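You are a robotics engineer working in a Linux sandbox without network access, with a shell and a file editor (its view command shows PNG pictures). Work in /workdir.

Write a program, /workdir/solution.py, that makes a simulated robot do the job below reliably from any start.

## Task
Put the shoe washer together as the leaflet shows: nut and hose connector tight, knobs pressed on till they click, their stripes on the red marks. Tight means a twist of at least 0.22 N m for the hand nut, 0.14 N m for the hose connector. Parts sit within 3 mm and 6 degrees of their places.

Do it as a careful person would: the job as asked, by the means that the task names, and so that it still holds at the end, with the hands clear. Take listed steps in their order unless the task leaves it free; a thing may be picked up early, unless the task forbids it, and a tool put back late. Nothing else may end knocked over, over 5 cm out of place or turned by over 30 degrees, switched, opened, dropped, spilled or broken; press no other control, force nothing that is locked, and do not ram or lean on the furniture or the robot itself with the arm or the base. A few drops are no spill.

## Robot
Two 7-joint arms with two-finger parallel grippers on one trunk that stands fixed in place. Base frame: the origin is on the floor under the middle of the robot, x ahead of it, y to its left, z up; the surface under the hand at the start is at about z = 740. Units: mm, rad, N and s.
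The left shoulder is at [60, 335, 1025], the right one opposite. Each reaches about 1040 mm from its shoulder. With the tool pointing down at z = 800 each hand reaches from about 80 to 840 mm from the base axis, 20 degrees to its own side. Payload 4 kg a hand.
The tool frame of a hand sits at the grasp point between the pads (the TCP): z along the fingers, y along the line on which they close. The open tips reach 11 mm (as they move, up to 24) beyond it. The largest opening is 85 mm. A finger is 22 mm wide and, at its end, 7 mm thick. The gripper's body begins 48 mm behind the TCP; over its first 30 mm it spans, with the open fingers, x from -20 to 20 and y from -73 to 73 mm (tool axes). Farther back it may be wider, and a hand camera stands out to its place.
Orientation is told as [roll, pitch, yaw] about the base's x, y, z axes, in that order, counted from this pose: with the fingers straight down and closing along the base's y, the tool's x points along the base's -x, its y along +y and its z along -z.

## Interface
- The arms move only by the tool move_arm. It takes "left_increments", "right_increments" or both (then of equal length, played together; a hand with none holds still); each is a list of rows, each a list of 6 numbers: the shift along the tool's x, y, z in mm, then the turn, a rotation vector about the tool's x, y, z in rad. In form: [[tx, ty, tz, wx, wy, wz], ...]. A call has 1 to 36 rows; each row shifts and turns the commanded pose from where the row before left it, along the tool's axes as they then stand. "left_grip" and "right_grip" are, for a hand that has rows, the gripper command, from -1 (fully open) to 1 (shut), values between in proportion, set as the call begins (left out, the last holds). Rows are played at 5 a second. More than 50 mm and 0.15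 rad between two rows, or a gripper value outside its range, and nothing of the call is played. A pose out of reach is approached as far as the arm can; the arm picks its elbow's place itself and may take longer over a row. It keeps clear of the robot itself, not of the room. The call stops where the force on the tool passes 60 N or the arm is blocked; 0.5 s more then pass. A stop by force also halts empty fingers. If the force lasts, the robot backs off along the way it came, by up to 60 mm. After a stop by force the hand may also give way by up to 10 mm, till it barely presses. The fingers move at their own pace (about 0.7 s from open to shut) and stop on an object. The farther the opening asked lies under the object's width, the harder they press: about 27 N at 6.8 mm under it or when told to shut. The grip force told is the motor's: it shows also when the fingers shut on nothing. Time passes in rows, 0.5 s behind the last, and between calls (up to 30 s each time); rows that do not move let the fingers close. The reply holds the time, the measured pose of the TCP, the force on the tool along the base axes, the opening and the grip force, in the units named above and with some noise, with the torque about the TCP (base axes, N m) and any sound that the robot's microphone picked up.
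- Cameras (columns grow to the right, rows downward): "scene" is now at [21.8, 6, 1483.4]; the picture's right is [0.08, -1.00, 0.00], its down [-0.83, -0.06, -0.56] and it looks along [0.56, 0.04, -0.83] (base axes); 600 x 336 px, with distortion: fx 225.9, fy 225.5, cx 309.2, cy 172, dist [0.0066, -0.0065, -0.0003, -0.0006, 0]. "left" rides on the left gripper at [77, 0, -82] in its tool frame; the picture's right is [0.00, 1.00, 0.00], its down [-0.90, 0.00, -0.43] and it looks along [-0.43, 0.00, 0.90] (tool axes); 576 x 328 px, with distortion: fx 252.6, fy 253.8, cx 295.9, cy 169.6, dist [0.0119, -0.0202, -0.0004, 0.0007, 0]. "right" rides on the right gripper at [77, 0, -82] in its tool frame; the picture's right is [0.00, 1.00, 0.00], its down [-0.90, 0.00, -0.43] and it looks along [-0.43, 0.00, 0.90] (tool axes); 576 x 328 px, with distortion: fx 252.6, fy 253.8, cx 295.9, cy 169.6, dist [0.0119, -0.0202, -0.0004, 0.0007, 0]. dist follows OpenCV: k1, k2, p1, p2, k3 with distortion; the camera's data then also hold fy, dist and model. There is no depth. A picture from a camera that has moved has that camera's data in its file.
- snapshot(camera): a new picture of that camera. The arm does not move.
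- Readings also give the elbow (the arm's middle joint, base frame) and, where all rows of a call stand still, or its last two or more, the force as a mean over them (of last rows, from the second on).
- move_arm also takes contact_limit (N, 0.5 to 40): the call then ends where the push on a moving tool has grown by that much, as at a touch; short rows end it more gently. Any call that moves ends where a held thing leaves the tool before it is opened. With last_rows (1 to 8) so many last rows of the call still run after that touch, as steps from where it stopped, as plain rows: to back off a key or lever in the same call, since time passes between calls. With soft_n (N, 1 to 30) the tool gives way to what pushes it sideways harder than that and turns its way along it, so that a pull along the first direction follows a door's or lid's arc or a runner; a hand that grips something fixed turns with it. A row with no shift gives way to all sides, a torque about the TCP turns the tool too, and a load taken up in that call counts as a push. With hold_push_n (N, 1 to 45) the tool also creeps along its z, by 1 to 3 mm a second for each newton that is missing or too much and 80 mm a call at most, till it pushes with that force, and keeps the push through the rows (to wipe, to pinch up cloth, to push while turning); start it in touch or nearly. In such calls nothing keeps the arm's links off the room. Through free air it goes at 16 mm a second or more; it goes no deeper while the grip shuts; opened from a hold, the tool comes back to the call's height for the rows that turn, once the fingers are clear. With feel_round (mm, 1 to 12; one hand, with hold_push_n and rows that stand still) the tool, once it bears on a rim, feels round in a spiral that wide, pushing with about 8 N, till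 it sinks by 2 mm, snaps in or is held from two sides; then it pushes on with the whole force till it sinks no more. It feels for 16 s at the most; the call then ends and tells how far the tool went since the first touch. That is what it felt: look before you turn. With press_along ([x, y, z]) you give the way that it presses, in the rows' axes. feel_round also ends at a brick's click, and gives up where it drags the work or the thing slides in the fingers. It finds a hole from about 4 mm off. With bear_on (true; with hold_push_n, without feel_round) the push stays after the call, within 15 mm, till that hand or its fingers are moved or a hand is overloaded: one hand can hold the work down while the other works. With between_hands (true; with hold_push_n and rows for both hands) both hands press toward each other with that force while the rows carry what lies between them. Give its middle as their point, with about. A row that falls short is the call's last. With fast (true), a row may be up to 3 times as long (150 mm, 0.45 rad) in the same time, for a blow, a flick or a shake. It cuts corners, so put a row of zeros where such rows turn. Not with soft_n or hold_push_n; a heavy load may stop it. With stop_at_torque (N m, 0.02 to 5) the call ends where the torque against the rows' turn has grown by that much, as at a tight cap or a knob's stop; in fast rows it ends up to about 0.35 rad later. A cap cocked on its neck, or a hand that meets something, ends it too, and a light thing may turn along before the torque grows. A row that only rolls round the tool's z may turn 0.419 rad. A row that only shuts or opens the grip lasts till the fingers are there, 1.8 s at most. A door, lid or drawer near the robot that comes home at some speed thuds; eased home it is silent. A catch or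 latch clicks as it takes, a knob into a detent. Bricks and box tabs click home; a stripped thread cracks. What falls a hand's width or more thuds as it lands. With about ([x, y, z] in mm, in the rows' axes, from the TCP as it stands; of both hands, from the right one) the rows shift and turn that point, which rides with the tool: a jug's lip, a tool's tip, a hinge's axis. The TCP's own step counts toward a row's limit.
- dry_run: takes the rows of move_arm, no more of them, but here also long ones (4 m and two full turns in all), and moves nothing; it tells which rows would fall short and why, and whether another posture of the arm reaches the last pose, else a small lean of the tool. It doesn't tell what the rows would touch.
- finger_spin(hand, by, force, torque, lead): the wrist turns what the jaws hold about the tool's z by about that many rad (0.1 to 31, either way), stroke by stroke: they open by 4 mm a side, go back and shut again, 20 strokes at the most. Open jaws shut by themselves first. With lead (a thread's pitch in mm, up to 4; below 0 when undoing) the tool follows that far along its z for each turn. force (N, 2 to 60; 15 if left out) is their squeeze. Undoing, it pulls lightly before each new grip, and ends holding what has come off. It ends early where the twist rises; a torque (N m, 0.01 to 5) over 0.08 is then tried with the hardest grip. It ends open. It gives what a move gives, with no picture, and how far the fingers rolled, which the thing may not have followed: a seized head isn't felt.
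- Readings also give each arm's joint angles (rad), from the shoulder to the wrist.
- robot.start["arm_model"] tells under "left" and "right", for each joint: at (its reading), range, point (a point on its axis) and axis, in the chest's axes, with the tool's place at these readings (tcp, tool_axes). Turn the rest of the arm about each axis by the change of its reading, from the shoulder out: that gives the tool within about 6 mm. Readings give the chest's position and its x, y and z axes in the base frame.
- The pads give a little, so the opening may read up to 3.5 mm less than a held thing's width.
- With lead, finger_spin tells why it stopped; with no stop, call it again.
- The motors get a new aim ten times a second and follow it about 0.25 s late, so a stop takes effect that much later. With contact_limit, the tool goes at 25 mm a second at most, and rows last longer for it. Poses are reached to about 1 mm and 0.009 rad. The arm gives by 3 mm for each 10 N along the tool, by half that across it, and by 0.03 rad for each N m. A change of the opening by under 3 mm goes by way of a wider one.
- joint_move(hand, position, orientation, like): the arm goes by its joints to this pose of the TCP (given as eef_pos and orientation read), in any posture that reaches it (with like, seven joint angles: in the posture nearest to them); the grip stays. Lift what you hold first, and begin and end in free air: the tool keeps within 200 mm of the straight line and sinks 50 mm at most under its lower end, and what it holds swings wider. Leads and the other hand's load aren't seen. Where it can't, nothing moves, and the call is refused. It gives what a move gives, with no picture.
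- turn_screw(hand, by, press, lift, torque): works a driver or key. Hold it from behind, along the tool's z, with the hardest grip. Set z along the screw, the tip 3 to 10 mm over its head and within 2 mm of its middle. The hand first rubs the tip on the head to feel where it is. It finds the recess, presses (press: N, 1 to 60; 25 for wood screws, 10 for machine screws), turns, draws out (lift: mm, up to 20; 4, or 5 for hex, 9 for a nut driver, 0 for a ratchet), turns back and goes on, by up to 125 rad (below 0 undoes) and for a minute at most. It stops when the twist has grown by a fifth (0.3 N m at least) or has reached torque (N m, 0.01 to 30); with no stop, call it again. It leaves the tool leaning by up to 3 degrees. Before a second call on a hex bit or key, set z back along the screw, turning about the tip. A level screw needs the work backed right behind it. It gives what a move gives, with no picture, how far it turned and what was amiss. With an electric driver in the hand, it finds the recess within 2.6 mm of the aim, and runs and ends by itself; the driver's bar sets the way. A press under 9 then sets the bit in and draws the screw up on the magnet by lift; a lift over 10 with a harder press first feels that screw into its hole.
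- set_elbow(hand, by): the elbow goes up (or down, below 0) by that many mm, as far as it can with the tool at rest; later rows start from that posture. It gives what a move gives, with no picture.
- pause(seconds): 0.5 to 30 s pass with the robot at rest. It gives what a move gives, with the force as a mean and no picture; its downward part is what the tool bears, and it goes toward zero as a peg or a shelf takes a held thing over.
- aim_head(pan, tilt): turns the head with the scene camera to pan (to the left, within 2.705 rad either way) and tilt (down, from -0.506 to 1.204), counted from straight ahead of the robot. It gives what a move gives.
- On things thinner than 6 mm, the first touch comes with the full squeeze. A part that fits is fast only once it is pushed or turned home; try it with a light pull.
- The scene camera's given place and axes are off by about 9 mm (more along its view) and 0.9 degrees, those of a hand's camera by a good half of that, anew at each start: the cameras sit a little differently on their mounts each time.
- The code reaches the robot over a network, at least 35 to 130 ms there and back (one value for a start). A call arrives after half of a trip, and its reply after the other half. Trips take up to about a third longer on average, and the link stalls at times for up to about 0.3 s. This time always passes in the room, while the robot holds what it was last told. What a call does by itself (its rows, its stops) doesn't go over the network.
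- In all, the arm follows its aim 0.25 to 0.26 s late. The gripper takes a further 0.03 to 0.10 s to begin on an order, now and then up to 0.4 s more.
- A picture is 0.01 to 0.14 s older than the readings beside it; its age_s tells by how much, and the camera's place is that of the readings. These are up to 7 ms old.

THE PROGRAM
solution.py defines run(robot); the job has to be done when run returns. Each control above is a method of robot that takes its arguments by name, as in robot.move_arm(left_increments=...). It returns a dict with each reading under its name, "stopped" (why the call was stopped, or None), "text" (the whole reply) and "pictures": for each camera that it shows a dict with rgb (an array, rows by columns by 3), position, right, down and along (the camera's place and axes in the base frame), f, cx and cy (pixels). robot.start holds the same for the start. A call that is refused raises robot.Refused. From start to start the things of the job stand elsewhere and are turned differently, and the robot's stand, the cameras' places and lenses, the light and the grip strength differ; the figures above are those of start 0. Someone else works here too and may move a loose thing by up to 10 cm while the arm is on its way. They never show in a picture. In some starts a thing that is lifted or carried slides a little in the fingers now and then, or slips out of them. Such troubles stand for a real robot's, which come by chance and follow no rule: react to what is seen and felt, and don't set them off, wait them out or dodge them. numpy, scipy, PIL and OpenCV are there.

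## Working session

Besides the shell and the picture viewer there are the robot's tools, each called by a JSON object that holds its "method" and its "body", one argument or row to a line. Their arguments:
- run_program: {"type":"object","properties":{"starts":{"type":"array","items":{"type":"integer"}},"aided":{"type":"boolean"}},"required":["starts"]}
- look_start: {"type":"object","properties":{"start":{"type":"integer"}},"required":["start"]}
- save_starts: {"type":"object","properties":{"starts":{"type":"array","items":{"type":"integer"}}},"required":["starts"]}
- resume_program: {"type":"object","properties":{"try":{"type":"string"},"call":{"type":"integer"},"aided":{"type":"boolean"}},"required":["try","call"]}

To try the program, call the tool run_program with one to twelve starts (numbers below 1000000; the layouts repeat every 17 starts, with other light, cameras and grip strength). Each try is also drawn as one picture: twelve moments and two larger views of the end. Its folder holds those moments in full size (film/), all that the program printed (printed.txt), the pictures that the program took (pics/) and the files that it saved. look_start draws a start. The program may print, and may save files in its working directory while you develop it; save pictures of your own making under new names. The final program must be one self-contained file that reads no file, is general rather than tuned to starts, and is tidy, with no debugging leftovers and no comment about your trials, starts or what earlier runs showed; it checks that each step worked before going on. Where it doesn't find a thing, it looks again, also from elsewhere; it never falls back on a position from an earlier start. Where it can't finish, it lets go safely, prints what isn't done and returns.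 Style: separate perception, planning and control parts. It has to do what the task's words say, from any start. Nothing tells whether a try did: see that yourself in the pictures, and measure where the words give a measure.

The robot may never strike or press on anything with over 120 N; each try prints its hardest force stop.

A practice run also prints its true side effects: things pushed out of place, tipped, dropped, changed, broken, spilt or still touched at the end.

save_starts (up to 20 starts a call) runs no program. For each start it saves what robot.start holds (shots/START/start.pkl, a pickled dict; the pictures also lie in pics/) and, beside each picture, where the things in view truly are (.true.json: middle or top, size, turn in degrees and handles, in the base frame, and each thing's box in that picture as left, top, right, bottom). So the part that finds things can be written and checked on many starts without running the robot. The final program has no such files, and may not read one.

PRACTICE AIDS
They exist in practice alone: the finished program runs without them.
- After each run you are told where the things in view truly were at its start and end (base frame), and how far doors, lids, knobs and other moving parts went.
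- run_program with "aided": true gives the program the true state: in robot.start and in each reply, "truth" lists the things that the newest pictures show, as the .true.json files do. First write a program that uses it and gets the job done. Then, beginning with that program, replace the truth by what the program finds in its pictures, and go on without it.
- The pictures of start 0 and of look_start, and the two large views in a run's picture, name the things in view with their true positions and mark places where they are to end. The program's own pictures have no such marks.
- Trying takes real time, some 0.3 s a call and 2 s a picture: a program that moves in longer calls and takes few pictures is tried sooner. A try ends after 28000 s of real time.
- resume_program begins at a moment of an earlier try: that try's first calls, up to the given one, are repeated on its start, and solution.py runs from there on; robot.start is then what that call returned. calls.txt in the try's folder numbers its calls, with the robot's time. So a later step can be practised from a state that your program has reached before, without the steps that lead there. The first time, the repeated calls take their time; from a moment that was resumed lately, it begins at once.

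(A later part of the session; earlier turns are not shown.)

```bash
cd /workdir; cat src/00_head.py src/10_geometry.py src/20_shapes.py
```

```text
"""Puts the shoe washer together as its leaflet shows.

The file has five parts: geometry, the shapes of the things, perception, planning and control.
Lengths are in mm, angles in rad, and a pose is a 4 x 4 matrix in the base frame.
"""
import itertools
from contextlib import contextmanager, suppress
from dataclasses import dataclass, field
from functools import cached_property, lru_cache, partial

import cv2
import numpy as np
from scipy import ndimage
from scipy.optimize import linear_sum_assignment
from scipy.spatial.transform import Rotation

SIDES = ("left", "right")
UP = np.array([0.0, 0.0, 1.0])
deg = np.radians
# ======================================================================================
# Geometry
# ======================================================================================

def frame(position=(0, 0, 0), rotation=None):
    pose = np.eye(4)
    pose[:3, 3] = position
    if rotation is not None:
        pose[:3, :3] = rotation
    return pose


def shift(x=0.0, y=0.0, z=0.0):
    return frame((x, y, z))


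def turn(x=0.0, y=0.0, z=0.0):
    """The pose that turns by the rotation vector (x, y, z)."""
    return frame(rotation=cv2.Rodrigues(np.array([x, y, z], float))[0])


def nudge(step):
    """The pose of a shift and a rotation vector, given as six numbers."""
    return shift(*step[:3]) @ turn(*step[3:6])


def inverse(pose):
    return frame(-pose[:3, :3].T @ pose[:3, 3], pose[:3, :3].T)


def apply(pose, points):
    return np.asarray(points, float) @ pose[:3, :3].T + pose[:3, 3]


def step_between(start, end):
    """Shift and rotation vector from one pose to another, in the axes of the first."""
    delta = inverse(start) @ end
    return np.r_[delta[:3, 3], Rotation.from_matrix(delta[:3, :3]).as_rotvec()]


def gap(first, second):
    """Distance and angle between two poses."""
    step = step_between(first, second)
    return norm(step[:3]), norm(step[3:])


def blend(start, end, share):
    return start @ nudge(step_between(start, end) * share)


def raised(pose, height):
    return shift(z=height) @ pose


def turned(poses, angle):
    """Poses turned about the upright, each where it is."""
    result = turn(z=angle) @ poses
    result[..., :3, 3] = poses[..., :3, 3]
    return result


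def norm(vectors):
    return np.sqrt(dot(vectors, vectors))


def unit(vectors):
    return vectors / np.maximum(norm(vectors), 1e-9)[..., None]


def dot(first, second):
    return np.einsum("...i,...i->...", first, second)


def wrap(angle, period=2 * np.pi):
    return (angle + period / 2) % period - period / 2


def heading(pose):
    return np.arctan2(pose[1, 0], pose[0, 0])


def lean(pose):
    """Angle between a pose's z axis and straight up."""
    return np.arccos(np.clip(pose[2, 2], -1, 1))


def tilted(angle, toward):
    """The direction that leans by an angle from straight up, toward a heading."""
    return apply(turn(z=toward) @ turn(y=angle), UP)


def swing(source, target):
    """The least rotation, as a pose, that takes one direction to another."""
    axis = np.cross(source, target)
    return turn(*unit(axis) * np.arctan2(norm(axis), dot(source, target)))


def ramp(values, low, high):
    """0 at `low`, 1 at `high`, and a straight line between."""
    return np.clip((values - low) / (high - low), 0, 1)


def rounded_outline(half_x, half_y, corner):
    count = int(np.ceil(2.2 * np.sqrt(corner))) + 1
    points = []
    for quarter, signs in enumerate(((1, 1), (-1, 1), (-1, -1), (1, -1))):
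        angles = (quarter + np.linspace(0, 1, count)) * np.pi / 2
        middle = np.multiply(signs, (half_x - corner, half_y - corner))
        points += list(middle + corner * np.c_[np.cos(angles), np.sin(angles)])
    points = np.array(points)
    return points[norm(points - np.roll(points, 1, 0)) > 1e-6]


class Prism:
    """A convex outline, drawn out along z from `low` to `high`."""

    def __init__(self, outline, low, high):
        self.outline, self.low, self.high = outline, low, high
        self.sides = np.roll(outline, -1, 0) - outline
        self.outward = unit(np.c_[self.sides[:, 1], -self.sides[:, 0], np.zeros(len(outline))])
        self.normals = np.vstack([self.outward, UP, -UP])
        self.offsets = np.r_[dot(self.outward[:, :2], outline), high, -low]
        self.corners = np.vstack([np.c_[outline, np.full(len(outline), z)] for z in (low, high)])

    def crossing(self, origin, rays):
        """Where rays enter and leave, and the faces they do it through."""
        slope = rays @ self.normals.T
        reach = (self.offsets - self.normals @ origin) / np.where(abs(slope) < 1e-9, 1e-9, slope)
        entering = np.where(slope <= -1e-9, reach, -np.inf)
        leaving = np.where(slope > -1e-9, reach, np.inf)
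        return entering.max(1), leaving.min(1), entering.argmax(1), leaving.argmin(1)

    def rim(self, height, spacing):
        """Points round the outline at a height, and the outline's direction at each."""
        ends = np.cumsum(norm(self.sides))
        count = max(8, int(ends[-1] / spacing))
        along = (np.arange(count) + 0.5) * ends[-1] / count
        side = np.searchsorted(ends, along)
        direction = unit(self.sides[side])
        points = self.outline[side] + self.sides[side] - direction * (ends[side] - along)[:, None]
        return np.c_[points, np.full(count, height)], np.c_[direction, np.zeros(count)]

    def uprights(self, eye, spacing):
        """Points on the upright edges that show from `eye`: sharp corners and the contour."""
        facing = self.offsets[:-2] < self.outward @ eye
        sharp = dot(self.outward, np.roll(self.outward, 1, 0)) < 0.75
        shown = (facing != np.roll(facing, 1)) | (sharp & facing)
        count = max(1, int((self.high - self.low) / spacing))
        heights = self.low + (np.arange(count) + 0.5) * (self.high - self.low) / count
        points = np.c_[np.repeat(self.outline[shown], count, 0), np.tile(heights, shown.sum())]
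        return points, np.tile(UP, (len(points), 1))


class Solid:
    """An upright block with rounded corners, or a regular prism, maybe with a hole from above.

    `hole` is (half x, half y, corner radius, depth).  `edges` names the edges that are crisp
    enough to measure by: t(op), b(ottom), u(pright) and h(ole).
    """

    def __init__(self, colour, half, z, at=(0, 0), corner=0.0, hole=None, spin=0.0, sides=None,
                 edges="tbuh"):
        self.colour, self.half, self.z, self.corner, self.edges = colour, half, z, corner, edges
        self.place = turn(z=spin) @ shift(*at)
        self.hole = hole
        if sides:
            angles = np.arange(sides) * 2 * np.pi / sides
            outline = half[0] * np.c_[np.cos(angles), np.sin(angles)]
        else:
            outline = rounded_outline(*half, corner)
        self.outer = Prism(self._placed(outline), *z)
        self.inner = hole and Prism(self._placed(rounded_outline(*hole[:3])), z[1] - hole[3], z[1] + 1)
        self.middle = apply(self.place, (0, 0, np.mean(z)))
        self.radius = norm(self.outer.corners - self.middle).max()

    def _placed(self, outline):
        return outline @ self.place[:2, :2].T + self.place[:2, 3]

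    def hit(self, origin, rays):
        """Distance along each ray to this solid (inf for a miss) and the normal there."""
        enter, leave, face, _ = self.outer.crossing(origin, rays)
        normals = self.outer.normals[face]
        if self.inner:
            hole_enter, hole_leave, _, hole_face = self.inner.crossing(origin, rays)
            through = (hole_enter <= enter) & (enter < hole_leave)
            enter = np.where(through, hole_leave, enter)
            normals = np.where(through[:, None], -self.inner.normals[hole_face], normals)
        return np.where((enter < leave - 1e-6) & (enter > 0), enter, np.inf), normals

    def distance(self, points):
        """Signed distance of points from this solid."""
        local = abs((points[..., :2] - self.place[:2, 3]) @ self.place[:2, :2])

        def across(half_x, half_y, corner):
            x, y = local[..., 0] - half_x + corner, local[..., 1] - half_y + corner
            return np.hypot(np.maximum(x, 0), np.maximum(y, 0)) + np.minimum(np.maximum(x, y), 0) - corner

        flat = across(*self.half, self.corner)
        if self.hole:
            floor = self.z[1] - self.hole[3]
            flat = np.maximum(flat, np.minimum(-across(*self.hole[:3]), points[..., 2] - floor))
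        tall = abs(points[..., 2] - np.mean(self.z)) - np.ptp(self.z) / 2
        return np.hypot(np.maximum(flat, 0), np.maximum(tall, 0)) + np.minimum(np.maximum(flat, tall), 0)

    def edge_points(self, eye, spacing):
        found = [(np.zeros((0, 3)), np.zeros((0, 3)))]
        if "t" in self.edges:
            found.append(self.outer.rim(self.z[1], spacing))
        if "b" in self.edges:
            found.append(self.outer.rim(self.z[0], spacing))
        if "u" in self.edges:
            found.append(self.outer.uprights(eye, spacing))
        if "h" in self.edges and self.inner:
            found.append(self.inner.rim(self.z[1], spacing))
        return np.vstack([points for points, _ in found]), np.vstack([along for _, along in found])


def cylinder(colour, radius, z, **more):
    return Solid(colour, (radius, radius), z, corner=radius, **more)


def block(colour, x, y, z, **more):
    return Solid(colour, (np.ptp(x) / 2, np.ptp(y) / 2), z, at=(np.mean(x), np.mean(y)), **more)


@lru_cache
def corners_of(solids):
    return np.vstack([solid.outer.corners for solid in solids])


@dataclass(eq=False)
class Body:
    """Solids that stand somewhere together."""
    solids: tuple
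    pose: np.ndarray

    def cast(self, origin, rays):
        """Distance to the first solid that each ray meets, its index (-1: none) and its normal."""
        origin, rays = apply(inverse(self.pose), origin), rays @ self.pose[:3, :3]
        depth, index, normals = np.full(len(rays), np.inf), np.full(len(rays), -1), np.zeros_like(rays)
        for number, solid in enumerate(self.solids):
            offset = solid.middle - origin
            near = np.flatnonzero(offset @ offset - (rays @ offset) ** 2 < solid.radius ** 2)
            if len(near):
                reach, normal = solid.hit(origin, rays[near])
                first = reach < depth[near]
                depth[near[first]], index[near[first]], normals[near[first]] = reach[first], number, normal[first]
        return depth, index, normals @ self.pose[:3, :3].T

    def distance(self, points):
        local = apply(inverse(self.pose), points)
        return np.min([solid.distance(local) for solid in self.solids], axis=0)

    def corners(self):
        return apply(self.pose, corners_of(self.solids))

    @property
    def bounds(self):
        corners = self.corners()
        return corners.min(0), corners.max(0)


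def first_hit(bodies, origin, rays):
    return np.min([np.full(len(rays), np.inf)] + [body.cast(origin, rays)[0] for body in bodies], axis=0)
# ======================================================================================
# The shapes of the things
# ======================================================================================

# The washer's frame lies on the table under the spindle, with x toward the console.
TUB_INSIDE, TUB_OUTSIDE, TUB_FLOOR, TUB_TOP = 151.7, 156.0, 60.0, 234.0
SPINDLE_SEAT, SPINDLE_TOP, STUD_TOP = 64.0, 209.0, 231.0
RAIL_FOOT, RAIL_LIPS, RAIL_TOP = 84.0, 214.7, 220.5
SLOT_FRONT, SLOT_BACK, SLOT_HALF = 140.0, 146.1, 20.6
CONSOLE_TOP, CONSOLE_SEAT, FITTINGS_TOP = 234.0, 235.0, 246.0
SHAFTS, HOLDER, INLET = ((190.0, 100.0), (190.0, 36.0)), (190.0, -33.0), (190.0, -100.0)
RAILS = tuple((number * np.pi / 4, "green" if number % 4 == 2 else "pale") for number in range(8))


def rail_solids(angle, colour):
    def piece(x, y, top):
        return block(colour, x, y, (TUB_FLOOR, top), spin=angle, edges="t")

    return [piece((SLOT_BACK, TUB_INSIDE), (-24, 24), RAIL_TOP),
            piece((SLOT_FRONT, SLOT_BACK), (SLOT_HALF, 24), RAIL_TOP),
            piece((SLOT_FRONT, SLOT_BACK), (-24, -SLOT_HALF), RAIL_TOP),
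            piece((137, SLOT_FRONT), (13.6, 24), RAIL_LIPS),
            piece((137, SLOT_FRONT), (-24, -13.6), RAIL_LIPS),
            piece((120.2, SLOT_BACK), (-23.8, 23.8), RAIL_FOOT)]


WASHER_CORE = (
    cylinder("casing", TUB_OUTSIDE, (0, TUB_TOP), edges="h", hole=(TUB_INSIDE,) * 3 + (TUB_TOP - TUB_FLOOR + 1,)),
    cylinder("casing", 159, (0, 40), edges=""),
    cylinder("pale", TUB_INSIDE, (TUB_FLOOR - 1, TUB_FLOOR), edges=""),
    block("casing", (158, 222), (-130, 130), (0, CONSOLE_TOP - 3), corner=6, edges=""),
    block("white", (158, 222), (-130, 130), (CONSOLE_TOP - 3, CONSOLE_TOP), corner=6, edges=""),
    cylinder("steel", 22, (TUB_FLOOR, SPINDLE_SEAT), edges="t"),
    Solid("steel", (7.5, 7.5), (SPINDLE_SEAT, SPINDLE_TOP), corner=2.5, edges=""),
    cylinder("steel", 4, (SPINDLE_TOP, STUD_TOP), edges=""),
    *(cylinder("steel", 3, (CONSOLE_TOP, FITTINGS_TOP - 2), at=at, edges="") for at in SHAFTS),
    Solid("pale", (21.5, 21.5), (CONSOLE_TOP, FITTINGS_TOP - 0.3), at=HOLDER, corner=8, hole=(19.3, 19.3, 5, 13),
          edges="th"),
    cylinder("brass", 5.1, (CONSOLE_TOP, FITTINGS_TOP - 0.8), at=INLET, edges="tu"))
WASHER = (
    *WASHER_CORE,
    *(block("red", (x + 17.5, x + 25), (y - 1.2, y + 1.2), (CONSOLE_TOP, CONSOLE_TOP + 0.2), edges="t")
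      for x, y in SHAFTS),
    *(solid for rail in RAILS for solid in rail_solids(*rail)))
WASHER_HULL = (
    *WASHER_CORE,
    *(block(colour, (front, TUB_INSIDE), (-24, 24), (TUB_FLOOR, top), spin=angle)
      for angle, colour in RAILS for front, top in ((137, RAIL_TOP), (120, RAIL_FOOT))))

# The furniture.  The table's frame lies on its top, the leaflet's under the lower edge of its sheet.
TABLE_HEIGHT = 740.0
TABLE = (block("table", (-350, 350), (-600, 600), (-30, 0), edges="t"),)
WALL = (block("wall", (345, 445), (-1500, 1500), (0, 1500)),)
RACK = (block("wood", (-151, 151), (-35, 35), (0, 8), edges="t"),
        block("wood", (-146, 146), (-29, 29), (8, 39), edges=""))
RACK_ON_TABLE = (*RACK, block("table", (-185, 185), (-50, 50), (-1, 0)))
SHEET = (block("print", (0, 300), (-210, 210), (-3, 0), edges="t"),)
SHEET_ON_STAND = shift(z=4.7) @ turn(y=-deg(60))
STAND = (block("print", (0, 197), (-210, 210), (0, 5)), block("print", (100, 190), (-170, 170), (5, 165)))


@dataclass(frozen=True, eq=False)
class Kind:
    """A sort of part, in a frame at the middle of its underside as it is fitted."""
    name: str
    solids: tuple
    patch: float            # radius of the patch of its first solid's colour that it is sought by
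    widths: tuple           # where it is gripped: a diameter, or a block's widths in the headings in turn
    tip_floor: float        # the finger tips stay above this height
    symmetry: int           # how often it is the same in a full turn; 0 for a round part
    facets: int             # the headings, in a full turn, in which it can be gripped
    grip_at: tuple = (0.0, 0.0)

    @property
    def colour(self):
        return self.solids[0].colour

    @property
    def height(self):
        return max(solid.z[1] for solid in self.solids)

    @property
    def is_long(self):
        return self.height > 100

    @property
    def tumbles(self):
        """Whether it is small and stout enough to come to rest on its side or on its head."""
        return not self.is_long and self.patch < self.height * 1.3

    def tipped(self, x=0.0, y=0.0):
        """The pose that turns it about its middle."""
        return shift(z=self.height / 2) @ turn(x, y) @ shift(z=-self.height / 2)

    @cached_property
    def spheres(self):
        """Middles and radii of balls that stand for the part while it is carried."""
        if self.is_long:
            back = max(solid.outer.outline[:, 1].max() for solid in self.solids)
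            return np.array([(x, y, z, 7) for z in np.linspace(7, 140, 8)
                             for x, y in ((-14, back - 6), (14, back - 6), (0, 9 - back))])
        widest = max(self.solids, key=lambda solid: solid.half[0])
        return np.c_[widest.outer.rim(7, 12)[0] * ((1 - 6 / widest.half[0],) * 2 + (1,)),
                     np.full(len(widest.outer.rim(7, 12)[0]), 7)]


def hub(colour, radius):
    return cylinder(colour, radius, (0, 30), hole=(8.5, 8.5, 0, 30), edges="th")


def ring(colour):
    return Kind(f"{colour} brush ring", (hub(colour, 20.1), cylinder(colour, 43, (2, 15), edges="")),
                43, (40,), 18, 4, 12)


DISC = Kind("wash disc", (hub("grey", 22.1), cylinder("grey", 72, (0, 3.2), edges="t"),
                          *(block("grey", (22, 69), (-1.6, 1.6), (3.2, 10.5), spin=number * np.pi / 2, edges="t")
                            for number in range(4))), 72, (44,), 13.5, 4, 12)
RINGS = {colour: ring(colour) for colour in ("black", "orange", "yellow")}
SPACER = Kind("spacer", (cylinder("white", 17, (0, 15.5), hole=(11, 11, 11, 16)),), 17, (34.7,), 3, 0, 24)
NUT = Kind("hand nut", (Solid("red", (21, 21), (0, 18), sides=8), Solid("red", (15, 15), (18, 23), sides=8, edges="")),
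           21, (42,), 3.5, 8, 8)
BRUSH = Kind("wall brush", (block("blue", (-11, 11), (0.6, 15.7), (145, 170), corner=1.5),
                            block("blue", (-20, 20), (12, 16), (0, 145)),
                            block("blue", (-11, 11), (4, 12), (0, 145)),
                            block("blue", (-11, 11), (-6, 4), (0, 3), edges=""),
                            block("bristle", (-10, 10), (-16, 4), (9, 142), edges="")),
             11, (16, 23), 152.5, 1, 4, (0, 8.1))
FILTER = Kind("lint filter", (block("green", (-11, 11), (-4.4, 10.8), (145, 170), corner=1.5),
                              block("green", (-20, 20), (7, 11), (0, 145)),
                              block("green", (-11, 11), (-10.5, 7), (0, 145)),
                              block("mesh", (-9, 9), (-11, -10.5), (6, 139), edges="")),
              11, (16, 23), 152.5, 1, 4, (0, 3.2))
KNOB = Kind("knob", (cylinder("blue", 15.3, (0, 16.6)), cylinder("bore", 3.6, (-0.05, 0), edges="b"),
                     block("white", (4.5, 14.5), (-1.25, 1.25), (16.6, 17.6), edges="t")), 15, (32,), 3, 1, 8)
CUP = Kind("soap cup", (Solid("pink", (18, 18), (1.5, 35.5), corner=5, hole=(15, 15, 3, 33)),
                        Solid("pink", (16.7, 16.7), (0, 1.5), corner=4, edges="b")),
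           19, (36, 42.5, 45.3, 42.5), 17, 4, 16)
CONNECTOR = Kind("hose connector", (cylinder("brass", 14, (0, 13)), cylinder("brass", 7, (13, 33.4), edges="tu"),
                                    cylinder("bore", 4.3, (33.4, 33.5), edges="t")), 14, (28.5,), 2.5, 0, 24)


class Part(Body):
    def __init__(self, kind, pose):
        super().__init__(kind.solids, pose)
        self.kind, self.views = kind, []    # the close views that its pose comes from

    @property
    def middle(self):
        return apply(self.pose, (0, 0, self.kind.height / 2))

    @property
    def is_upright(self):
        return lean(self.pose) < 0.01

    @property
    def is_level(self):
        """Whether it is upright or, being one that tumbles, squarely on its side or its head."""
        return self.is_upright or self.kind.tumbles and abs(wrap(lean(self.pose), np.pi / 2)) < 0.01

    @property
    def above_table(self):
        return self.bounds[0][2] - TABLE_HEIGHT


SPINS = 24      # headings that are tried for a round part


@dataclass(frozen=True, eq=False)
class Seat:
    """Where a part belongs on the washer, and how it gets there."""
    kind: Kind
    pose: np.ndarray
    way: str        # slide, screw, rail, click, set, or rest for a place on the table
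    mouth: float    # height at which the part's underside first meets the washer
    twist: float = 0.0      # of a thread: the twist to tighten it with, in N m
    lead: float = 0.0       # of a thread: its pitch
    travel: float = 0.0     # of a thread: how far above the seat it takes hold

    @property
    def entry(self):
        """How far above its seat the part is when it first meets the washer."""
        return self.mouth - self.pose[2, 3]

    @property
    def goals(self):
        """The part's poses at the seat, in all the headings that will do."""
        count = {"screw": SPINS, "rest": 1}.get(self.way, self.kind.symmetry or SPINS)
        return np.array([turned(self.pose, 2 * np.pi * number / count) for number in range(count)])


def rail_seats(kind, colour):
    plate = kind.solids[1].middle[1]
    across = shift((SLOT_FRONT + SLOT_BACK) / 2 - plate, 0, RAIL_FOOT) @ turn(z=-np.pi / 2)
    return [Seat(kind, turn(z=angle) @ across, "rail", TUB_TOP) for angle, rail in RAILS if rail == colour]


def leaflet_steps():
    """The leaflet's steps in their order; the seats of one step may be filled in any order."""
    steps, height = [], SPINDLE_SEAT
    for kind in (DISC, RINGS["black"], SPACER, RINGS["orange"], SPACER, RINGS["yellow"]):
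        steps.append([Seat(kind, shift(z=height), "slide", STUD_TOP)])
        height += np.ceil(kind.height)
    return [*steps,
            [Seat(NUT, shift(z=height), "screw", STUD_TOP, twist=0.36, lead=1.25, travel=7.5)],
            rail_seats(BRUSH, "pale"),
            rail_seats(FILTER, "green"),
            [Seat(KNOB, shift(*at, CONSOLE_SEAT), "click", FITTINGS_TOP) for at in SHAFTS],
            [Seat(CUP, shift(*HOLDER, CONSOLE_SEAT), "set", FITTINGS_TOP)],
            [Seat(CONNECTOR, shift(*INLET, CONSOLE_SEAT), "screw", FITTINGS_TOP, twist=0.26, lead=1.5, travel=5.0)]]


# The hand, in the tool's frame.
FULL_OPENING, PAD_HALF = 85.0, 11.0


def finger_base(opening):
    """y and z of the joint that carries a finger; the fingers reach farther as they close."""
    y = opening / 2 + 7.5
    return y, np.sqrt(57.15 ** 2 - (y - 12.7) ** 2) - 80


def finger_tip(opening):
    return finger_base(opening)[1] + 47.5


@lru_cache
def hand_spheres(opening):
    """Middles and radii of balls that fill the hand and the wrist."""
    (y, z), tip, half = finger_base(opening), finger_tip(opening), opening / 2
    finger = [(x, half + 3.5, tip - 3.5, 3.5) for x in (-7.5, 0, 7.5)]
    finger += [(x, half + 6.5, tip - back, 6.5) for x in (-4.5, 4.5) for back in (11, 21, 31, 41)]
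    finger += [(x, *np.add((y, z), share * np.subtract((12.7, -80), (y, z))), 8)
               for x in (-12, 12) for share in (0, 0.3)]
    finger += [(0, *np.add((y + 10, z - 2), share * np.subtract((57, -76), (y + 10, z - 2))), 14)
               for share in (0, 0.33, 0.67, 1)]
    body = [(x, y, -56, 9) for x in (-12, 12) for y in (-34, -17, 0, 17, 34)] + [(0, y, -82, 24) for y in (-28, 0, 28)]
    body += [(0, 0, -back, 42) for back in (120, 150, 180)] + [(0, 0, -back, 52) for back in (220, 265, 310)]
    body += [(-43, 0, -92, 17), (-43, 0, -110, 17), (80, 0, -98, 24), (55, 0, -113, 15)]
    body += [(58, y, -153, 28) for y in (-25, 0, 25)]
    return np.vstack([finger, np.multiply(finger, (1, -1, 1, 1)), body])


@lru_cache
def finger_solids(opening):
    """Blocks that cover the fingers as the hand's own camera sees them."""
    (y, z), tip, half = finger_base(opening), finger_tip(opening), opening / 2
    pieces = ((12, (half - 0.5, half + 14), (z, tip + 1)), (15, (half + 2, y + 26), (z - 20, z + 12)),
              (21, (y / 2 - 2, 75), (-82, z + 2)))
    return tuple(block("finger", (-depth, depth), np.multiply(sign, across), along)
                 for sign in (-1, 1) for depth, across, along in pieces)
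```

```bash
cd /workdir; cat src/45_scene.py src/50_paths.py src/70_hand.py
```

```text
# ======================================================================================
# Perception: what is known of the scene
# ======================================================================================

# The plainest parts are sought first, since each one found accounts for some of the pictures.
SEARCH_ORDER = (BRUSH, FILTER, *RINGS.values(), DISC, NUT, CUP, CONNECTOR, KNOB, SPACER)


class Scene:
    """The washer, the furniture, the loose parts and those that are in their seats."""

    def __init__(self, washer):
        self.washer, self.steps = washer, leaflet_steps()
        self.table, self.loose = None, []
        self.furniture = [Body(WALL, frame(washer[:3, 3] + (70, 0, 0)))]    # till it has been seen
        self.plain = []     # the parts that have stood on the bare table from the first: one view tells their pose
        self.filled = {}    # for each filled seat, its part's pose in the washer's frame
        self.blanks = {kind: [] for kind in SEARCH_ORDER}   # where a part was believed to be, but wasn't

    def fitted(self, without=None):
        return [Part(seat.kind, self.washer @ pose) for seat, pose in self.filled.items() if seat is not without]

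    def fixed(self):
        return [Body(WASHER_HULL, self.washer), *self.furniture, *self.fitted()]

    def bodies(self, *without):
        return [*self.fixed(), *(part for part in self.loose if part not in without)]

    @contextmanager
    def without(self, part):
        """The scene as it will be once a part has been taken away."""
        loose, self.loose = self.loose, [other for other in self.loose if other is not part]
        yield
        self.loose = loose

    def vacant(self, seats=None):
        return [seat for seat in seats or itertools.chain(*self.steps) if seat not in self.filled]

    def parts(self, kind):
        return [part for part in self.loose if part.kind is kind]

    def missing(self):
        """How many parts of each kind are neither in a seat nor known to lie about."""
        wanted = [seat.kind for seat in self.vacant()]
        counts = {kind: wanted.count(kind) - len(self.parts(kind)) for kind in SEARCH_ORDER}
        return {kind: count for kind, count in counts.items() if count > 0}

    def stands_free(self, part):
        return (part.is_upright and abs(part.above_table) < 0.5
                and all(body.distance(part.pose[:3, 3]) > 5 for body in self.fixed()))

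    def orient(self, views, tub_views):
        """Settles the side that the console is on and fits washer, cameras and furniture."""
        self.washer = facing([*views, *tub_views], self.washer)
        cameras = list({id(view.camera): view.camera for view in tub_views}.values())
        near = [view for view in views if norm((view.eye - self.washer[:3, 3])[:2]) < 330]
        fit = fit_edges([*tub_views, *near], Body(WASHER, self.washer), np.multiply(LEVEL, 3), (3, 2, 1.5),
                        cameras=cameras)
        note("orient", fit.pose, share=fit.share, mounts=[step_between(np.eye(4), c.mount) * (1, 1, 1, 57, 57, 57) for c in cameras])  #DEBUG
        self.washer = fit.pose
        self.table, self.furniture = find_furniture([Sight(view, self.fixed()[:1]) for view in views], self.washer)

    def forget_gone(self, views, but=None):
        """Forgets the loose parts that fresh views show not to be where they were, and gives them."""
        sights = [Sight(view, self.bodies()) for view in views]
        agreements = [match(part, sights, new=False) for part in self.loose]
        gone = [part for part, agreement in zip(self.loose, agreements)
                if agreement.views > 0.7 and agreement.overlap < 0.3 and part is not but]
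        for part, agreement in zip(self.loose, agreements):  #DEBUG
            if agreement.views > 0.7 and agreement.overlap < 0.45: note("weak " + part.kind.name, part.pose, overlap=agreement.overlap, views=agreement.views)  #DEBUG
        self.loose = [part for part in self.loose if part not in gone]
        return gone

    def seek_missing(self, views):
        bodies = self.bodies()
        sights = [Sight(view, bodies) for view in views]
        for kind, count in self.missing().items():
            before = len(self.loose)  #DEBUG
            self.loose += find(kind, sights, self.table, bodies, count, self.blanks[kind])
            for part in self.loose[before:]: note("found " + kind.name, part.pose, m=getattr(part, "m", None) and (part.m.overlap, part.m.views, part.share))  #DEBUG

    def reassess(self, part, views):
        """Works out a loose part's pose anew from close views; forgets the part if it isn't there."""
        bodies = self.bodies(part)
        sights = [Sight(view, bodies) for view in views]
        place, fit = part.middle, estimate(part.kind, part.middle, sights, bodies, [part.pose])
        agreement = match(Part(part.kind, fit.pose), sights, new=False)
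        note("reassess " + part.kind.name, fit.pose, share=fit.share, overlap=agreement.overlap, moved=gap(part.pose, fit.pose))  #DEBUG
        part.pose, part.views = fit.pose, views
        if agreement.overlap < 0.45 or fit.share < 0.35 or collides(part, bodies):
            self.loose.remove(part)
            self.blanks[part.kind].append(place)

    def confirm(self, part, view):
        """Corrects a loose part's pose, if a fresh view shows it about where it was."""
        bodies = self.bodies(part)
        fit = measure(part, [*part.views, view], bodies)
        seen = Part(part.kind, fit.pose)
        agreement = match(seen, [Sight(view, bodies)], new=False)
        share = fit_edges([view], seen, np.multiply(LEVEL, 0.3), (1.5,), bodies).share
        note("confirm " + part.kind.name, fit.pose, share=share, overlap=agreement.overlap, views=agreement.views, moved=step_between(part.pose, fit.pose) * (1, 1, 1, 57, 57, 57))  #DEBUG
        moved = norm(seen.middle - part.middle)
        # The hand's shadow dulls the colours, so crisp edges make up for a poor overlap.
        least_overlap = 0.2 if part.views and moved < 1.5 else max(0.3, 1 - share)
        if share < 0.55 or moved > 10 or agreement.overlap < least_overlap:
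            return False
        part.pose = fit.pose
        return True

    def track_washer(self, view, others=()):
        """Follows the washer, which isn't fixed to the table; False if the view doesn't show it as expected."""
        for spread, reaches in ((2, (3, 2, 1.5)), (10, (16, 10, 6, 3, 2, 1.5))):
            fit = fit_edges([view], Body(WASHER, self.washer), np.multiply(LEVEL, spread), reaches,
                            [*self.fitted(), *others])
            note("washer", None, share=fit.share, moved=step_between(self.washer, fit.pose)[[0, 1, 5]] * (1, 1, 57), doubt=fit.doubt[[0, 1, 5]] * (1, 1, 57))  #DEBUG
            if fit.share > 0.65:
                step = abs(step_between(self.washer, fit.pose))
                if np.any((step > np.multiply(LEVEL, 0.9) + 3 * fit.doubt)[[0, 1, 5]]):
                    self.washer = fit.pose
                return True
        return False

    def seat_error(self, seat, views, likeness=0.15):
        """The step from a filled seat to its part as the views show it; None if the part isn't there."""
        part = Part(seat.kind, self.washer @ self.filled[seat])
        bodies = [Body(WASHER, self.washer), *self.fitted(seat)]
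        start = aligned(part, views, bodies) if seat.kind is KNOB else part
        fit = fit_edges(views, start, (1, 1, 2, 1e-5, 1e-5, 0.1), (4, 2, 1.5), bodies)
        agreement = match(Part(seat.kind, fit.pose), [Sight(view, bodies) for view in views], new=False)
        note("seated " + seat.kind.name, None, share=fit.share, overlap=agreement.overlap, views=agreement.views, error=step_between(part.pose, fit.pose)[[0, 1, 2, 5]] * (1, 1, 1, 57))  #DEBUG
        return step_between(part.pose, fit.pose) if agreement.overlap * fit.share > likeness else None
# ======================================================================================
# Planning: reach, room and paths
# ======================================================================================

CRUISE = 195.0          # across the table the hand and its load keep this far above it
ROOMY = 30.0            # more room than this is not told apart


def eased(distance, angle, pace=30.0):
    """Shares of a move, one for each row, that start and end gently."""
    count = int(np.ceil(max(distance / pace, angle / 0.09))) + 1
    even = np.arange(1, count + 1) / count
    return even * even * (3 - 2 * even)


def line(start, end, pace=30.0):
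    """Poses along the straight way, without the start."""
    return np.array([blend(start, end, share) for share in eased(*gap(start, end), pace)])


def downward(spin=0.0, tilt=0.0):
    """The tool pointing down, tilted toward its camera's side and then turned about the upright."""
    return turn(z=spin) @ turn(y=np.pi + tilt)


class Arm:
    """An arm's reach, worked out for the posture with the elbow up."""

    def __init__(self, side, start):
        model = start["arm_model"][side]
        points = np.array(model["point"])
        self.side, self.sign = side, 1 if side == "left" else -1
        self.shoulder = start["chest position"] + points[1] @ np.array(start["chest axes"])
        self.upper, self.fore = norm(points[3] - points[1]), norm(points[5] - points[3])
        self.hand = norm(model["tcp"] - points[5])
        self.rest = shift(*self.shoulder + (320, 270 * self.sign, 95)) @ downward(np.pi, 0.2)

    def joints(self, positions, directions):
        """Wrist, elbow and the wrist's hinge for places and directions of the tool."""
        wrist = positions - self.hand * directions
        span, toward = norm(wrist - self.shoulder)[..., None], unit(wrist - self.shoulder)
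        along = (self.upper ** 2 - self.fore ** 2 + span ** 2) / (2 * span)
        out = np.sqrt(np.maximum(self.upper ** 2 - along ** 2, 0))
        elbow = self.shoulder + along * toward + out * unit(UP - toward * toward[..., 2:])
        return wrist, elbow, unit(np.cross(wrist - elbow, directions))

    def bearing(self, pose):
        """The heading from the shoulder to the wrist."""
        x, y, _ = pose[:3, 3] - self.hand * pose[:3, 2] - self.shoulder
        return np.arctan2(y, x)

    def posture(self, pose):
        """Rough joint angles, with the elbow up and ahead, for a tool that points down on that bearing."""
        return [-self.sign * self.bearing(pose), 0.2, 0.0, 1.1, 0.0, 1.75, 0.0]

    def perches(self, pose):
        """Poses near the shoulder, and about on the bearing of a pose, in which the arm can change its posture."""
        bearing = self.sign * np.clip(self.sign * self.bearing(pose), -0.9, 1.2)
        return [shift(*self.shoulder) @ turn(z=bearing + aside) @ shift(radius) @ downward(np.pi)
                for aside in (0, 0.5, -0.5) for radius in (400, 350)]

    def lean_out(self, poses):
        """How far the upper arm leans toward the hand; where it stands upright the arm may wind itself up."""
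        wrist, elbow, _ = self.joints(poses[..., :3, 3], poses[..., :3, 2])
        return dot(elbow - self.shoulder, unit((wrist - self.shoulder) * (1, 1, 0))) / self.upper

    def roll(self, poses):
        """The last joint's angle."""
        hinge = self.joints(poses[..., :3, 3], poses[..., :3, 2])[2]
        return np.arctan2(-dot(hinge, poses[..., :3, 0]), -dot(hinge, poses[..., :3, 1]))

    def strain(self, poses):
        """0 for poses well within reach, rising to 1 at its bounds."""
        wrist, elbow, _ = self.joints(poses[..., :3, 3], poses[..., :3, 2])
        span = norm(wrist - self.shoulder)
        bend = np.arccos(np.clip(dot(unit(wrist - elbow), poses[..., :3, 2]), -1, 1))
        stretch = self.upper + self.fore - 14
        return np.max([np.zeros_like(span), 1 + (span - stretch) / 45, 1 + (275 - span) / 45,
                       1 + (bend - 1.95) / 0.15, 1 + (0.3 - bend) / 0.2, 1 + (abs(self.roll(poses)) - 2.8) / 0.4,
                       1 + (150 - norm((wrist - self.shoulder)[..., :2])) / 60], axis=0)

    def arc(self, start, end, pace=30.0):
        """Poses along a straight way on which the last joint turns evenly, so never past its ends."""
        rolls = self.roll(start), self.roll(end)
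        angle = abs(rolls[1] - rolls[0]) + norm(end[:3, 2] - start[:3, 2])
        while True:
            shares = np.r_[0, eased(gap(start, end)[0], angle, pace)][:, None]
            positions = start[:3, 3] + shares * (end[:3, 3] - start[:3, 3])
            z = unit(start[:3, 2] + shares * (end[:3, 2] - start[:3, 2]))
            hinge, roll = self.joints(positions, z)[2], rolls[0] + shares * (rolls[1] - rolls[0])
            y = -np.cos(roll) * hinge - np.sin(roll) * np.cross(z, hinge)
            poses = np.tile(np.eye(4), (len(shares), 1, 1))
            poses[:, :3] = np.stack([np.cross(y, z), y, z, positions], -1)
            turns = np.arccos(np.clip((np.sum(poses[1:, :3, :3] * poses[:-1, :3, :3], (1, 2)) - 1) / 2, -1, 1))
            if turns.max() < 0.14 or angle > 15:
                return poses[1:]
            angle = max(angle, 0.09 * len(turns)) * 1.25


class Room:
    """What a hand has to keep clear of, and the ways that it has."""

    def __init__(self, arm, bodies, opening, load=None):
        self.arm, self.bodies = arm, bodies
        self.spheres = hand_spheres(round(opening))
        if load is not None:
            self.spheres = np.vstack([self.spheres, np.c_[apply(load.pose, load.kind.spheres[:, :3]),
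                                                          load.kind.spheres[:, 3]]])

    def _balls(self, poses):
        wrist, elbow, _ = self.arm.joints(poses[:, :3, 3], poses[:, :3, 2])
        forearm = wrist[:, None] + np.linspace(0.2, 1, 5)[:, None] * (elbow - wrist)[:, None]
        middles = np.einsum("nij,kj->nki", poses[:, :3, :3], self.spheres[:, :3]) + poses[:, None, :3, 3]
        return np.concatenate([middles, forearm], 1), np.r_[self.spheres[:, 3], 55, 60, 65, 70, 75]

    def heights(self, poses):
        """How far the lowest point of the hand and its load is above the table."""
        middles, radii = self._balls(np.reshape(poses, (-1, 4, 4)))
        return (middles[..., 2] - radii).min(1) - TABLE_HEIGHT

    def clearance(self, poses):
        """The room round the hand at each pose; the table is known so well that a third will do."""
        poses = np.asarray(poses)
        middles, radii = self._balls(poses.reshape(-1, 4, 4))
        radii = np.broadcast_to(radii, middles.shape[:2])
        room = np.minimum(3 * (middles[..., 2] - radii - TABLE_HEIGHT), ROOMY)
        for body in self.bodies:
            low, high = body.bounds
            near = np.all(abs(middles - (low + high) / 2) < (high - low) / 2 + radii[..., None] + ROOMY, axis=-1)
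            if near.any():
                room[near] = np.minimum(room[near], body.distance(middles[near]) - radii[near])
        return room.min(1).reshape(poses.shape[:-2])

    def allows(self, poses, room, strain=1.0):
        return self.arm.strain(poses).max() <= strain and bool(np.all(self.clearance(poses) >= room))

    def _climbs(self, pose, height):
        """Ways from a pose up to a height: straight, slanting toward the shoulder, or along the tool."""
        rise = height - self.heights(pose)[0]
        strain = max(1.0, self.arm.strain(pose) + 0.1)
        room = min(self.clearance(pose) - 1.5, 12)
        inward = unit((self.arm.shoulder - pose[:3, 3]) * (1, 1, 0))
        if rise <= 0:
            yield pose, np.zeros((0, 4, 4))
            return
        backward = -pose[:3, 2] * (1, 1, 0) / max(-pose[2, 2], 0.5)
        drifts = [0 * inward, 0.35 * inward, backward, 0.8 * inward, -0.4 * inward]
        drifts += [0.5 * apply(turn(z=angle), inward) for angle in (1.0, -1.0, 2.0, -2.0)]
        choices = itertools.product(drifts, (0, 0.3, 0.55))
        for drift, tilt in sorted(choices, key=lambda choice: norm(choice[0]) + 1.5 * choice[1]):
            top = frame(pose[:3, 3] + rise * (UP + drift), (turn(*np.cross(UP, inward) * tilt) @ pose)[:3, :3])
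            top = raised(top, height - self.heights(top)[0])
            if self.arm.strain(top) <= 1:
                way = line(pose, top, 22)
                if self.allows(way, np.minimum(room + norm(way[:, :3, 3] - pose[:3, 3]) / 25, 12), strain):
                    yield top, way

    def routes(self, start, end):
        """Ways from one pose to another, the plainest first; each is a table of poses."""
        strain = max(1.0, self.arm.strain(start) + 0.1, self.arm.strain(end) + 0.1)
        lowest = min(self.heights([start, end]))
        if lowest >= CRUISE or norm((end - start)[:2, 3]) < 90:
            way = self.arm.arc(start, end)
            room = min(self.clearance([start, end]).min() - 1.5, 15)
            if self.allows(way, room, strain) and self.heights(way).min() > min(lowest, CRUISE) - 12:
                yield way
        for height in (CRUISE, TUB_TOP + 16, TUB_TOP + 45, TUB_TOP + 80, TUB_TOP + 120):
            ups = list(itertools.islice(self._climbs(start, height), 3))
            downs = list(itertools.islice(self._climbs(end, height), 3)) if ups else []
            for (first, up), (last, down) in itertools.product(ups, downs):
                room = min(self.clearance([first, last]).min() - 1.5, 18)
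                for across in self._crossings(first, last):
                    if self.allows(across, room, strain) and self.heights(across).min() > CRUISE - 25:
                        yield np.concatenate([up, across, down[-2::-1], end[None]])
                        break

    def _crossings(self, first, last):
        direct = self.arm.arc(first, last)
        yield direct
        middle = direct[len(direct) // 2]
        outward = unit((middle[:3, 3] - self.arm.shoulder) * (1, 1, 0))
        for out, up in ((0, 40), (-100, 20), (100, 20), (-180, 60)):
            via = shift(*out * outward + up * UP) @ middle
            yield np.concatenate([self.arm.arc(first, via), self.arm.arc(via, last)])


def viewpoints(room, target, distance, current, wish=UP, roll=None, earlier=(), floor=0.0):
    """Tool poses from which the camera sees a point, the best first.

    `wish` is the direction to look from, `roll` the last joint's angle to prefer, and `earlier` are
    places that it has been seen from and that the new one is to differ from.  The hand stays
    `floor` above the table.
    """
    directions = [UP] + [tilted(tilt, spin) for tilt in (0.25, 0.5, 0.8) for spin in np.arange(12) * np.pi / 6]
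    poses, costs = [], []
    for direction, reach in itertools.product(directions, (distance, distance * 1.35)):
        if first_hit(room.bodies, target + direction * reach, -direction[None])[0] < reach - 25:
            continue
        likeness = sum(ramp(norm(direction - unit(place - target)), 0.6, 0.1) for place in earlier)
        for spin in np.arange(12) * np.pi / 6:
            camera = shift(*target + direction * reach) @ swing(UP, direction) @ downward(spin)
            poses.append(camera @ inverse(CAMERA_ON_TOOL))
            costs.append(2 * norm(direction - wish) + 2 * likeness + 2 * (reach / distance - 1))
    if not poses:
        return []
    poses, arm = np.array(poses), room.arm
    strain, rolls = arm.strain(poses), arm.roll(poses)
    costs += 0.5 * strain + 0.5 * (1 + poses[:, 2, 2]) + norm(poses[:, :3, 3] - current[:3, 3]) / 600
    costs += ramp(arm.lean_out(poses), 0.2, -0.1)
    costs += 0.12 * abs(rolls - arm.roll(current)) if roll is None else 0.6 * abs(rolls - roll)
    poses = poses[np.argsort(costs)][strain[np.argsort(costs)] < 0.9]
    return poses[(room.clearance(poses) >= 20) & (room.heights(poses) >= floor)] if len(poses) else []
# ======================================================================================
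# Control: a hand
# ======================================================================================

class Setback(Exception):
    """Something didn't go as planned; the step is to be tried anew."""


class OutOfReach(Setback):
    """The arm fell short of a pose."""


class Hand:
    """Moves one hand and keeps its readings."""

    def __init__(self, robot, side):
        self.robot, self.side, self.arm = robot, side, Arm(side, robot.start)
        self.camera, self.heard = Camera(), ""
        self.load, self.width = None, FULL_OPENING      # the held part, in the tool's frame, and the opening asked for
        self._read(robot.start)
        self.aim = self.pose

    def _read(self, reply):
        def reading(name):
            return np.array(reply[f"{self.side}_{name}"], float)

        self.orientation, self.joints, self.elbow = reading("orientation"), reading("joint angles"), reading("elbow")
        self.pose = frame(reading("eef_pos"), Rotation.from_euler("xyz", self.orientation).as_matrix()) @ downward()
        self.force = reading("mean force" if f"{self.side}_mean force" in reply else "ft_force")
        self.torque, self.opening = reading("wrist_torque"), float(reading("opening"))
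        self.heard += str(reply.get("heard") or "")
        CLOCK[0] = float(reply["time"]); CLOCK[1] += 1  #DEBUG
        CLOCK[3] = self.joints  #DEBUG
        if CLOCK[0] > CAP[0]: CAP[0] = 1e9; raise Unfinished("time cap")  #DEBUG
        if reply.get("heard"): note("HEARD", None, what=reply["heard"])  #DEBUG

    @property
    def winding(self):
        """How far the first joint has swung away from the hand's bearing."""
        return abs(self.joints[0] - self.arm.posture(self.pose)[0])

    def _rows(self, poses):
        return [step_between(before, after).tolist() for before, after in zip([self.aim, *poses], poses)]

    def can_follow(self, poses):
        """Asks the robot whether the arm, as it stands, gets along a way."""
        stride = int(np.ceil(len(poses) / 36))
        try:
            reply = self.robot.dry_run(**{f"{self.side}_increments": self._rows(poses[::-1][::stride][::-1])})
        except self.robot.Refused as refusal:  #NAME
            note("dry run refused", None, why=refusal)  #DEBUG
            return False
        CLOCK[1] += 1  #DEBUG
        if "fall short" in reply["text"]: note("dry run", poses[-1], text=reply["text"][:400].replace("\n", " "))  #DEBUG
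        return "fall short" not in reply["text"]

    def follow(self, poses, still=0, opening=None, touching=False, **limits):
        """Goes through poses, a row each; True if a limit on force or torque ended it early."""
        poses = [*poses]
        poses += [poses[-1] if poses else self.aim] * still
        if opening is not None and opening != self.width:
            self.width = opening
            limits[f"{self.side}_grip"] = float(np.clip(1 - 2 * opening / FULL_OPENING, -1, 1))
        for first in range(0, len(poses), 36):
            chunk = poses[first:first + 36]
            reply = self.robot.move_arm(**{f"{self.side}_increments": self._rows(chunk)}, **limits)
            self._read(reply)
            stop, short = reply["stopped"] or "", any("out of reach" in name for name in reply)
            if stop and "asked" not in stop or short: note("STOP", self.pose, text=reply["text"][:300].replace("\n", " "))  #DEBUG
            self.aim = self.pose if stop or short else chunk[-1]
            if self.load is not None and ("left the tool" in stop or self.opening < 7):
                kind, self.load = self.load.kind, None
                raise Setback(f"the {kind.name} left the fingers")
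            if "asked" in stop or "left the tool" in stop:
                return True
            if short and gap(self.pose, chunk[-1])[0] > 4 and "force" not in stop:
                raise OutOfReach("a pose was out of reach")
            if stop:
                raise Setback(stop)
        if not touching and norm(self.force) < 3:
            self.aim = blend(self.aim, self.pose, 0.5)
        return False

    def go(self, pose, pace=30.0, **options):
        return self.follow(line(self.aim, pose, pace), **options)

    def settle(self, pose, point=(0, 0, 0), within=0.5):
        """Goes to a pose, and corrects till a point in the tool's frame is where it should be."""
        for _ in range(4):
            self.go(pose, 20, still=1)
            if norm((apply(self.pose, point) - apply(pose, point)) * (1, 1, 0.4)) < within:
                break

    def ease_wrist(self):
        """Turns the last joint half way back from its end, near which the tool's pose doesn't tell how it is wound."""
        self.go(self.aim @ turn(z=-self.arm.sign * self.joints[6] / 2))

    def lift_elbow(self):
        """Raises an elbow that has sunk, since the ways are planned for one that is up."""
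        sag = self.arm.joints(self.pose[:3, 3], self.pose[:3, 2])[1][2] - self.elbow[2]
        if sag > 50 and self.elbow[2] < self.arm.shoulder[2] + 220:
            with suppress(self.robot.Refused):
                self._read(self.robot.set_elbow(hand=self.side, by=float(sag)))
            note("ELBOW", None, sag=sag, now=self.elbow, q=self.joints)  #DEBUG

    def take_posture(self):
        """Brings the arm to its usual posture, with the tool ending where it is; False if it can't."""
        try:
            self._read(self.robot.joint_move(hand=self.side, position=self.pose[:3, 3].tolist(),
                                             orientation=self.orientation.tolist(), like=self.arm.posture(self.pose)))
        except self.robot.Refused as refusal:  #NAME
            note("joint move refused", None, why=refusal)  #DEBUG
            return False
        self.aim = self.pose
        return self.winding < 1

    def rise(self, height, **options):
        """Draws the fingers off whatever is between them."""
        return self.go(lifted(self.aim, [height])[0], 20, **options)

    def grip(self, opening):
        self.follow([], still=1, opening=opening, touching=True)

    def let_go(self):
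        self.load = None
        self.grip(min(round(self.opening) + RELEASE, FULL_OPENING))
        self.aim = self.pose

    def view(self, picture):
        return View(picture, self.camera, self.pose, [Body(finger_solids(round(self.opening)), self.pose)])

    def look(self):
        CLOCK[1] += 1  #DEBUG
        return self.view(self.robot.snapshot(camera=self.side)["pictures"][self.side])
```

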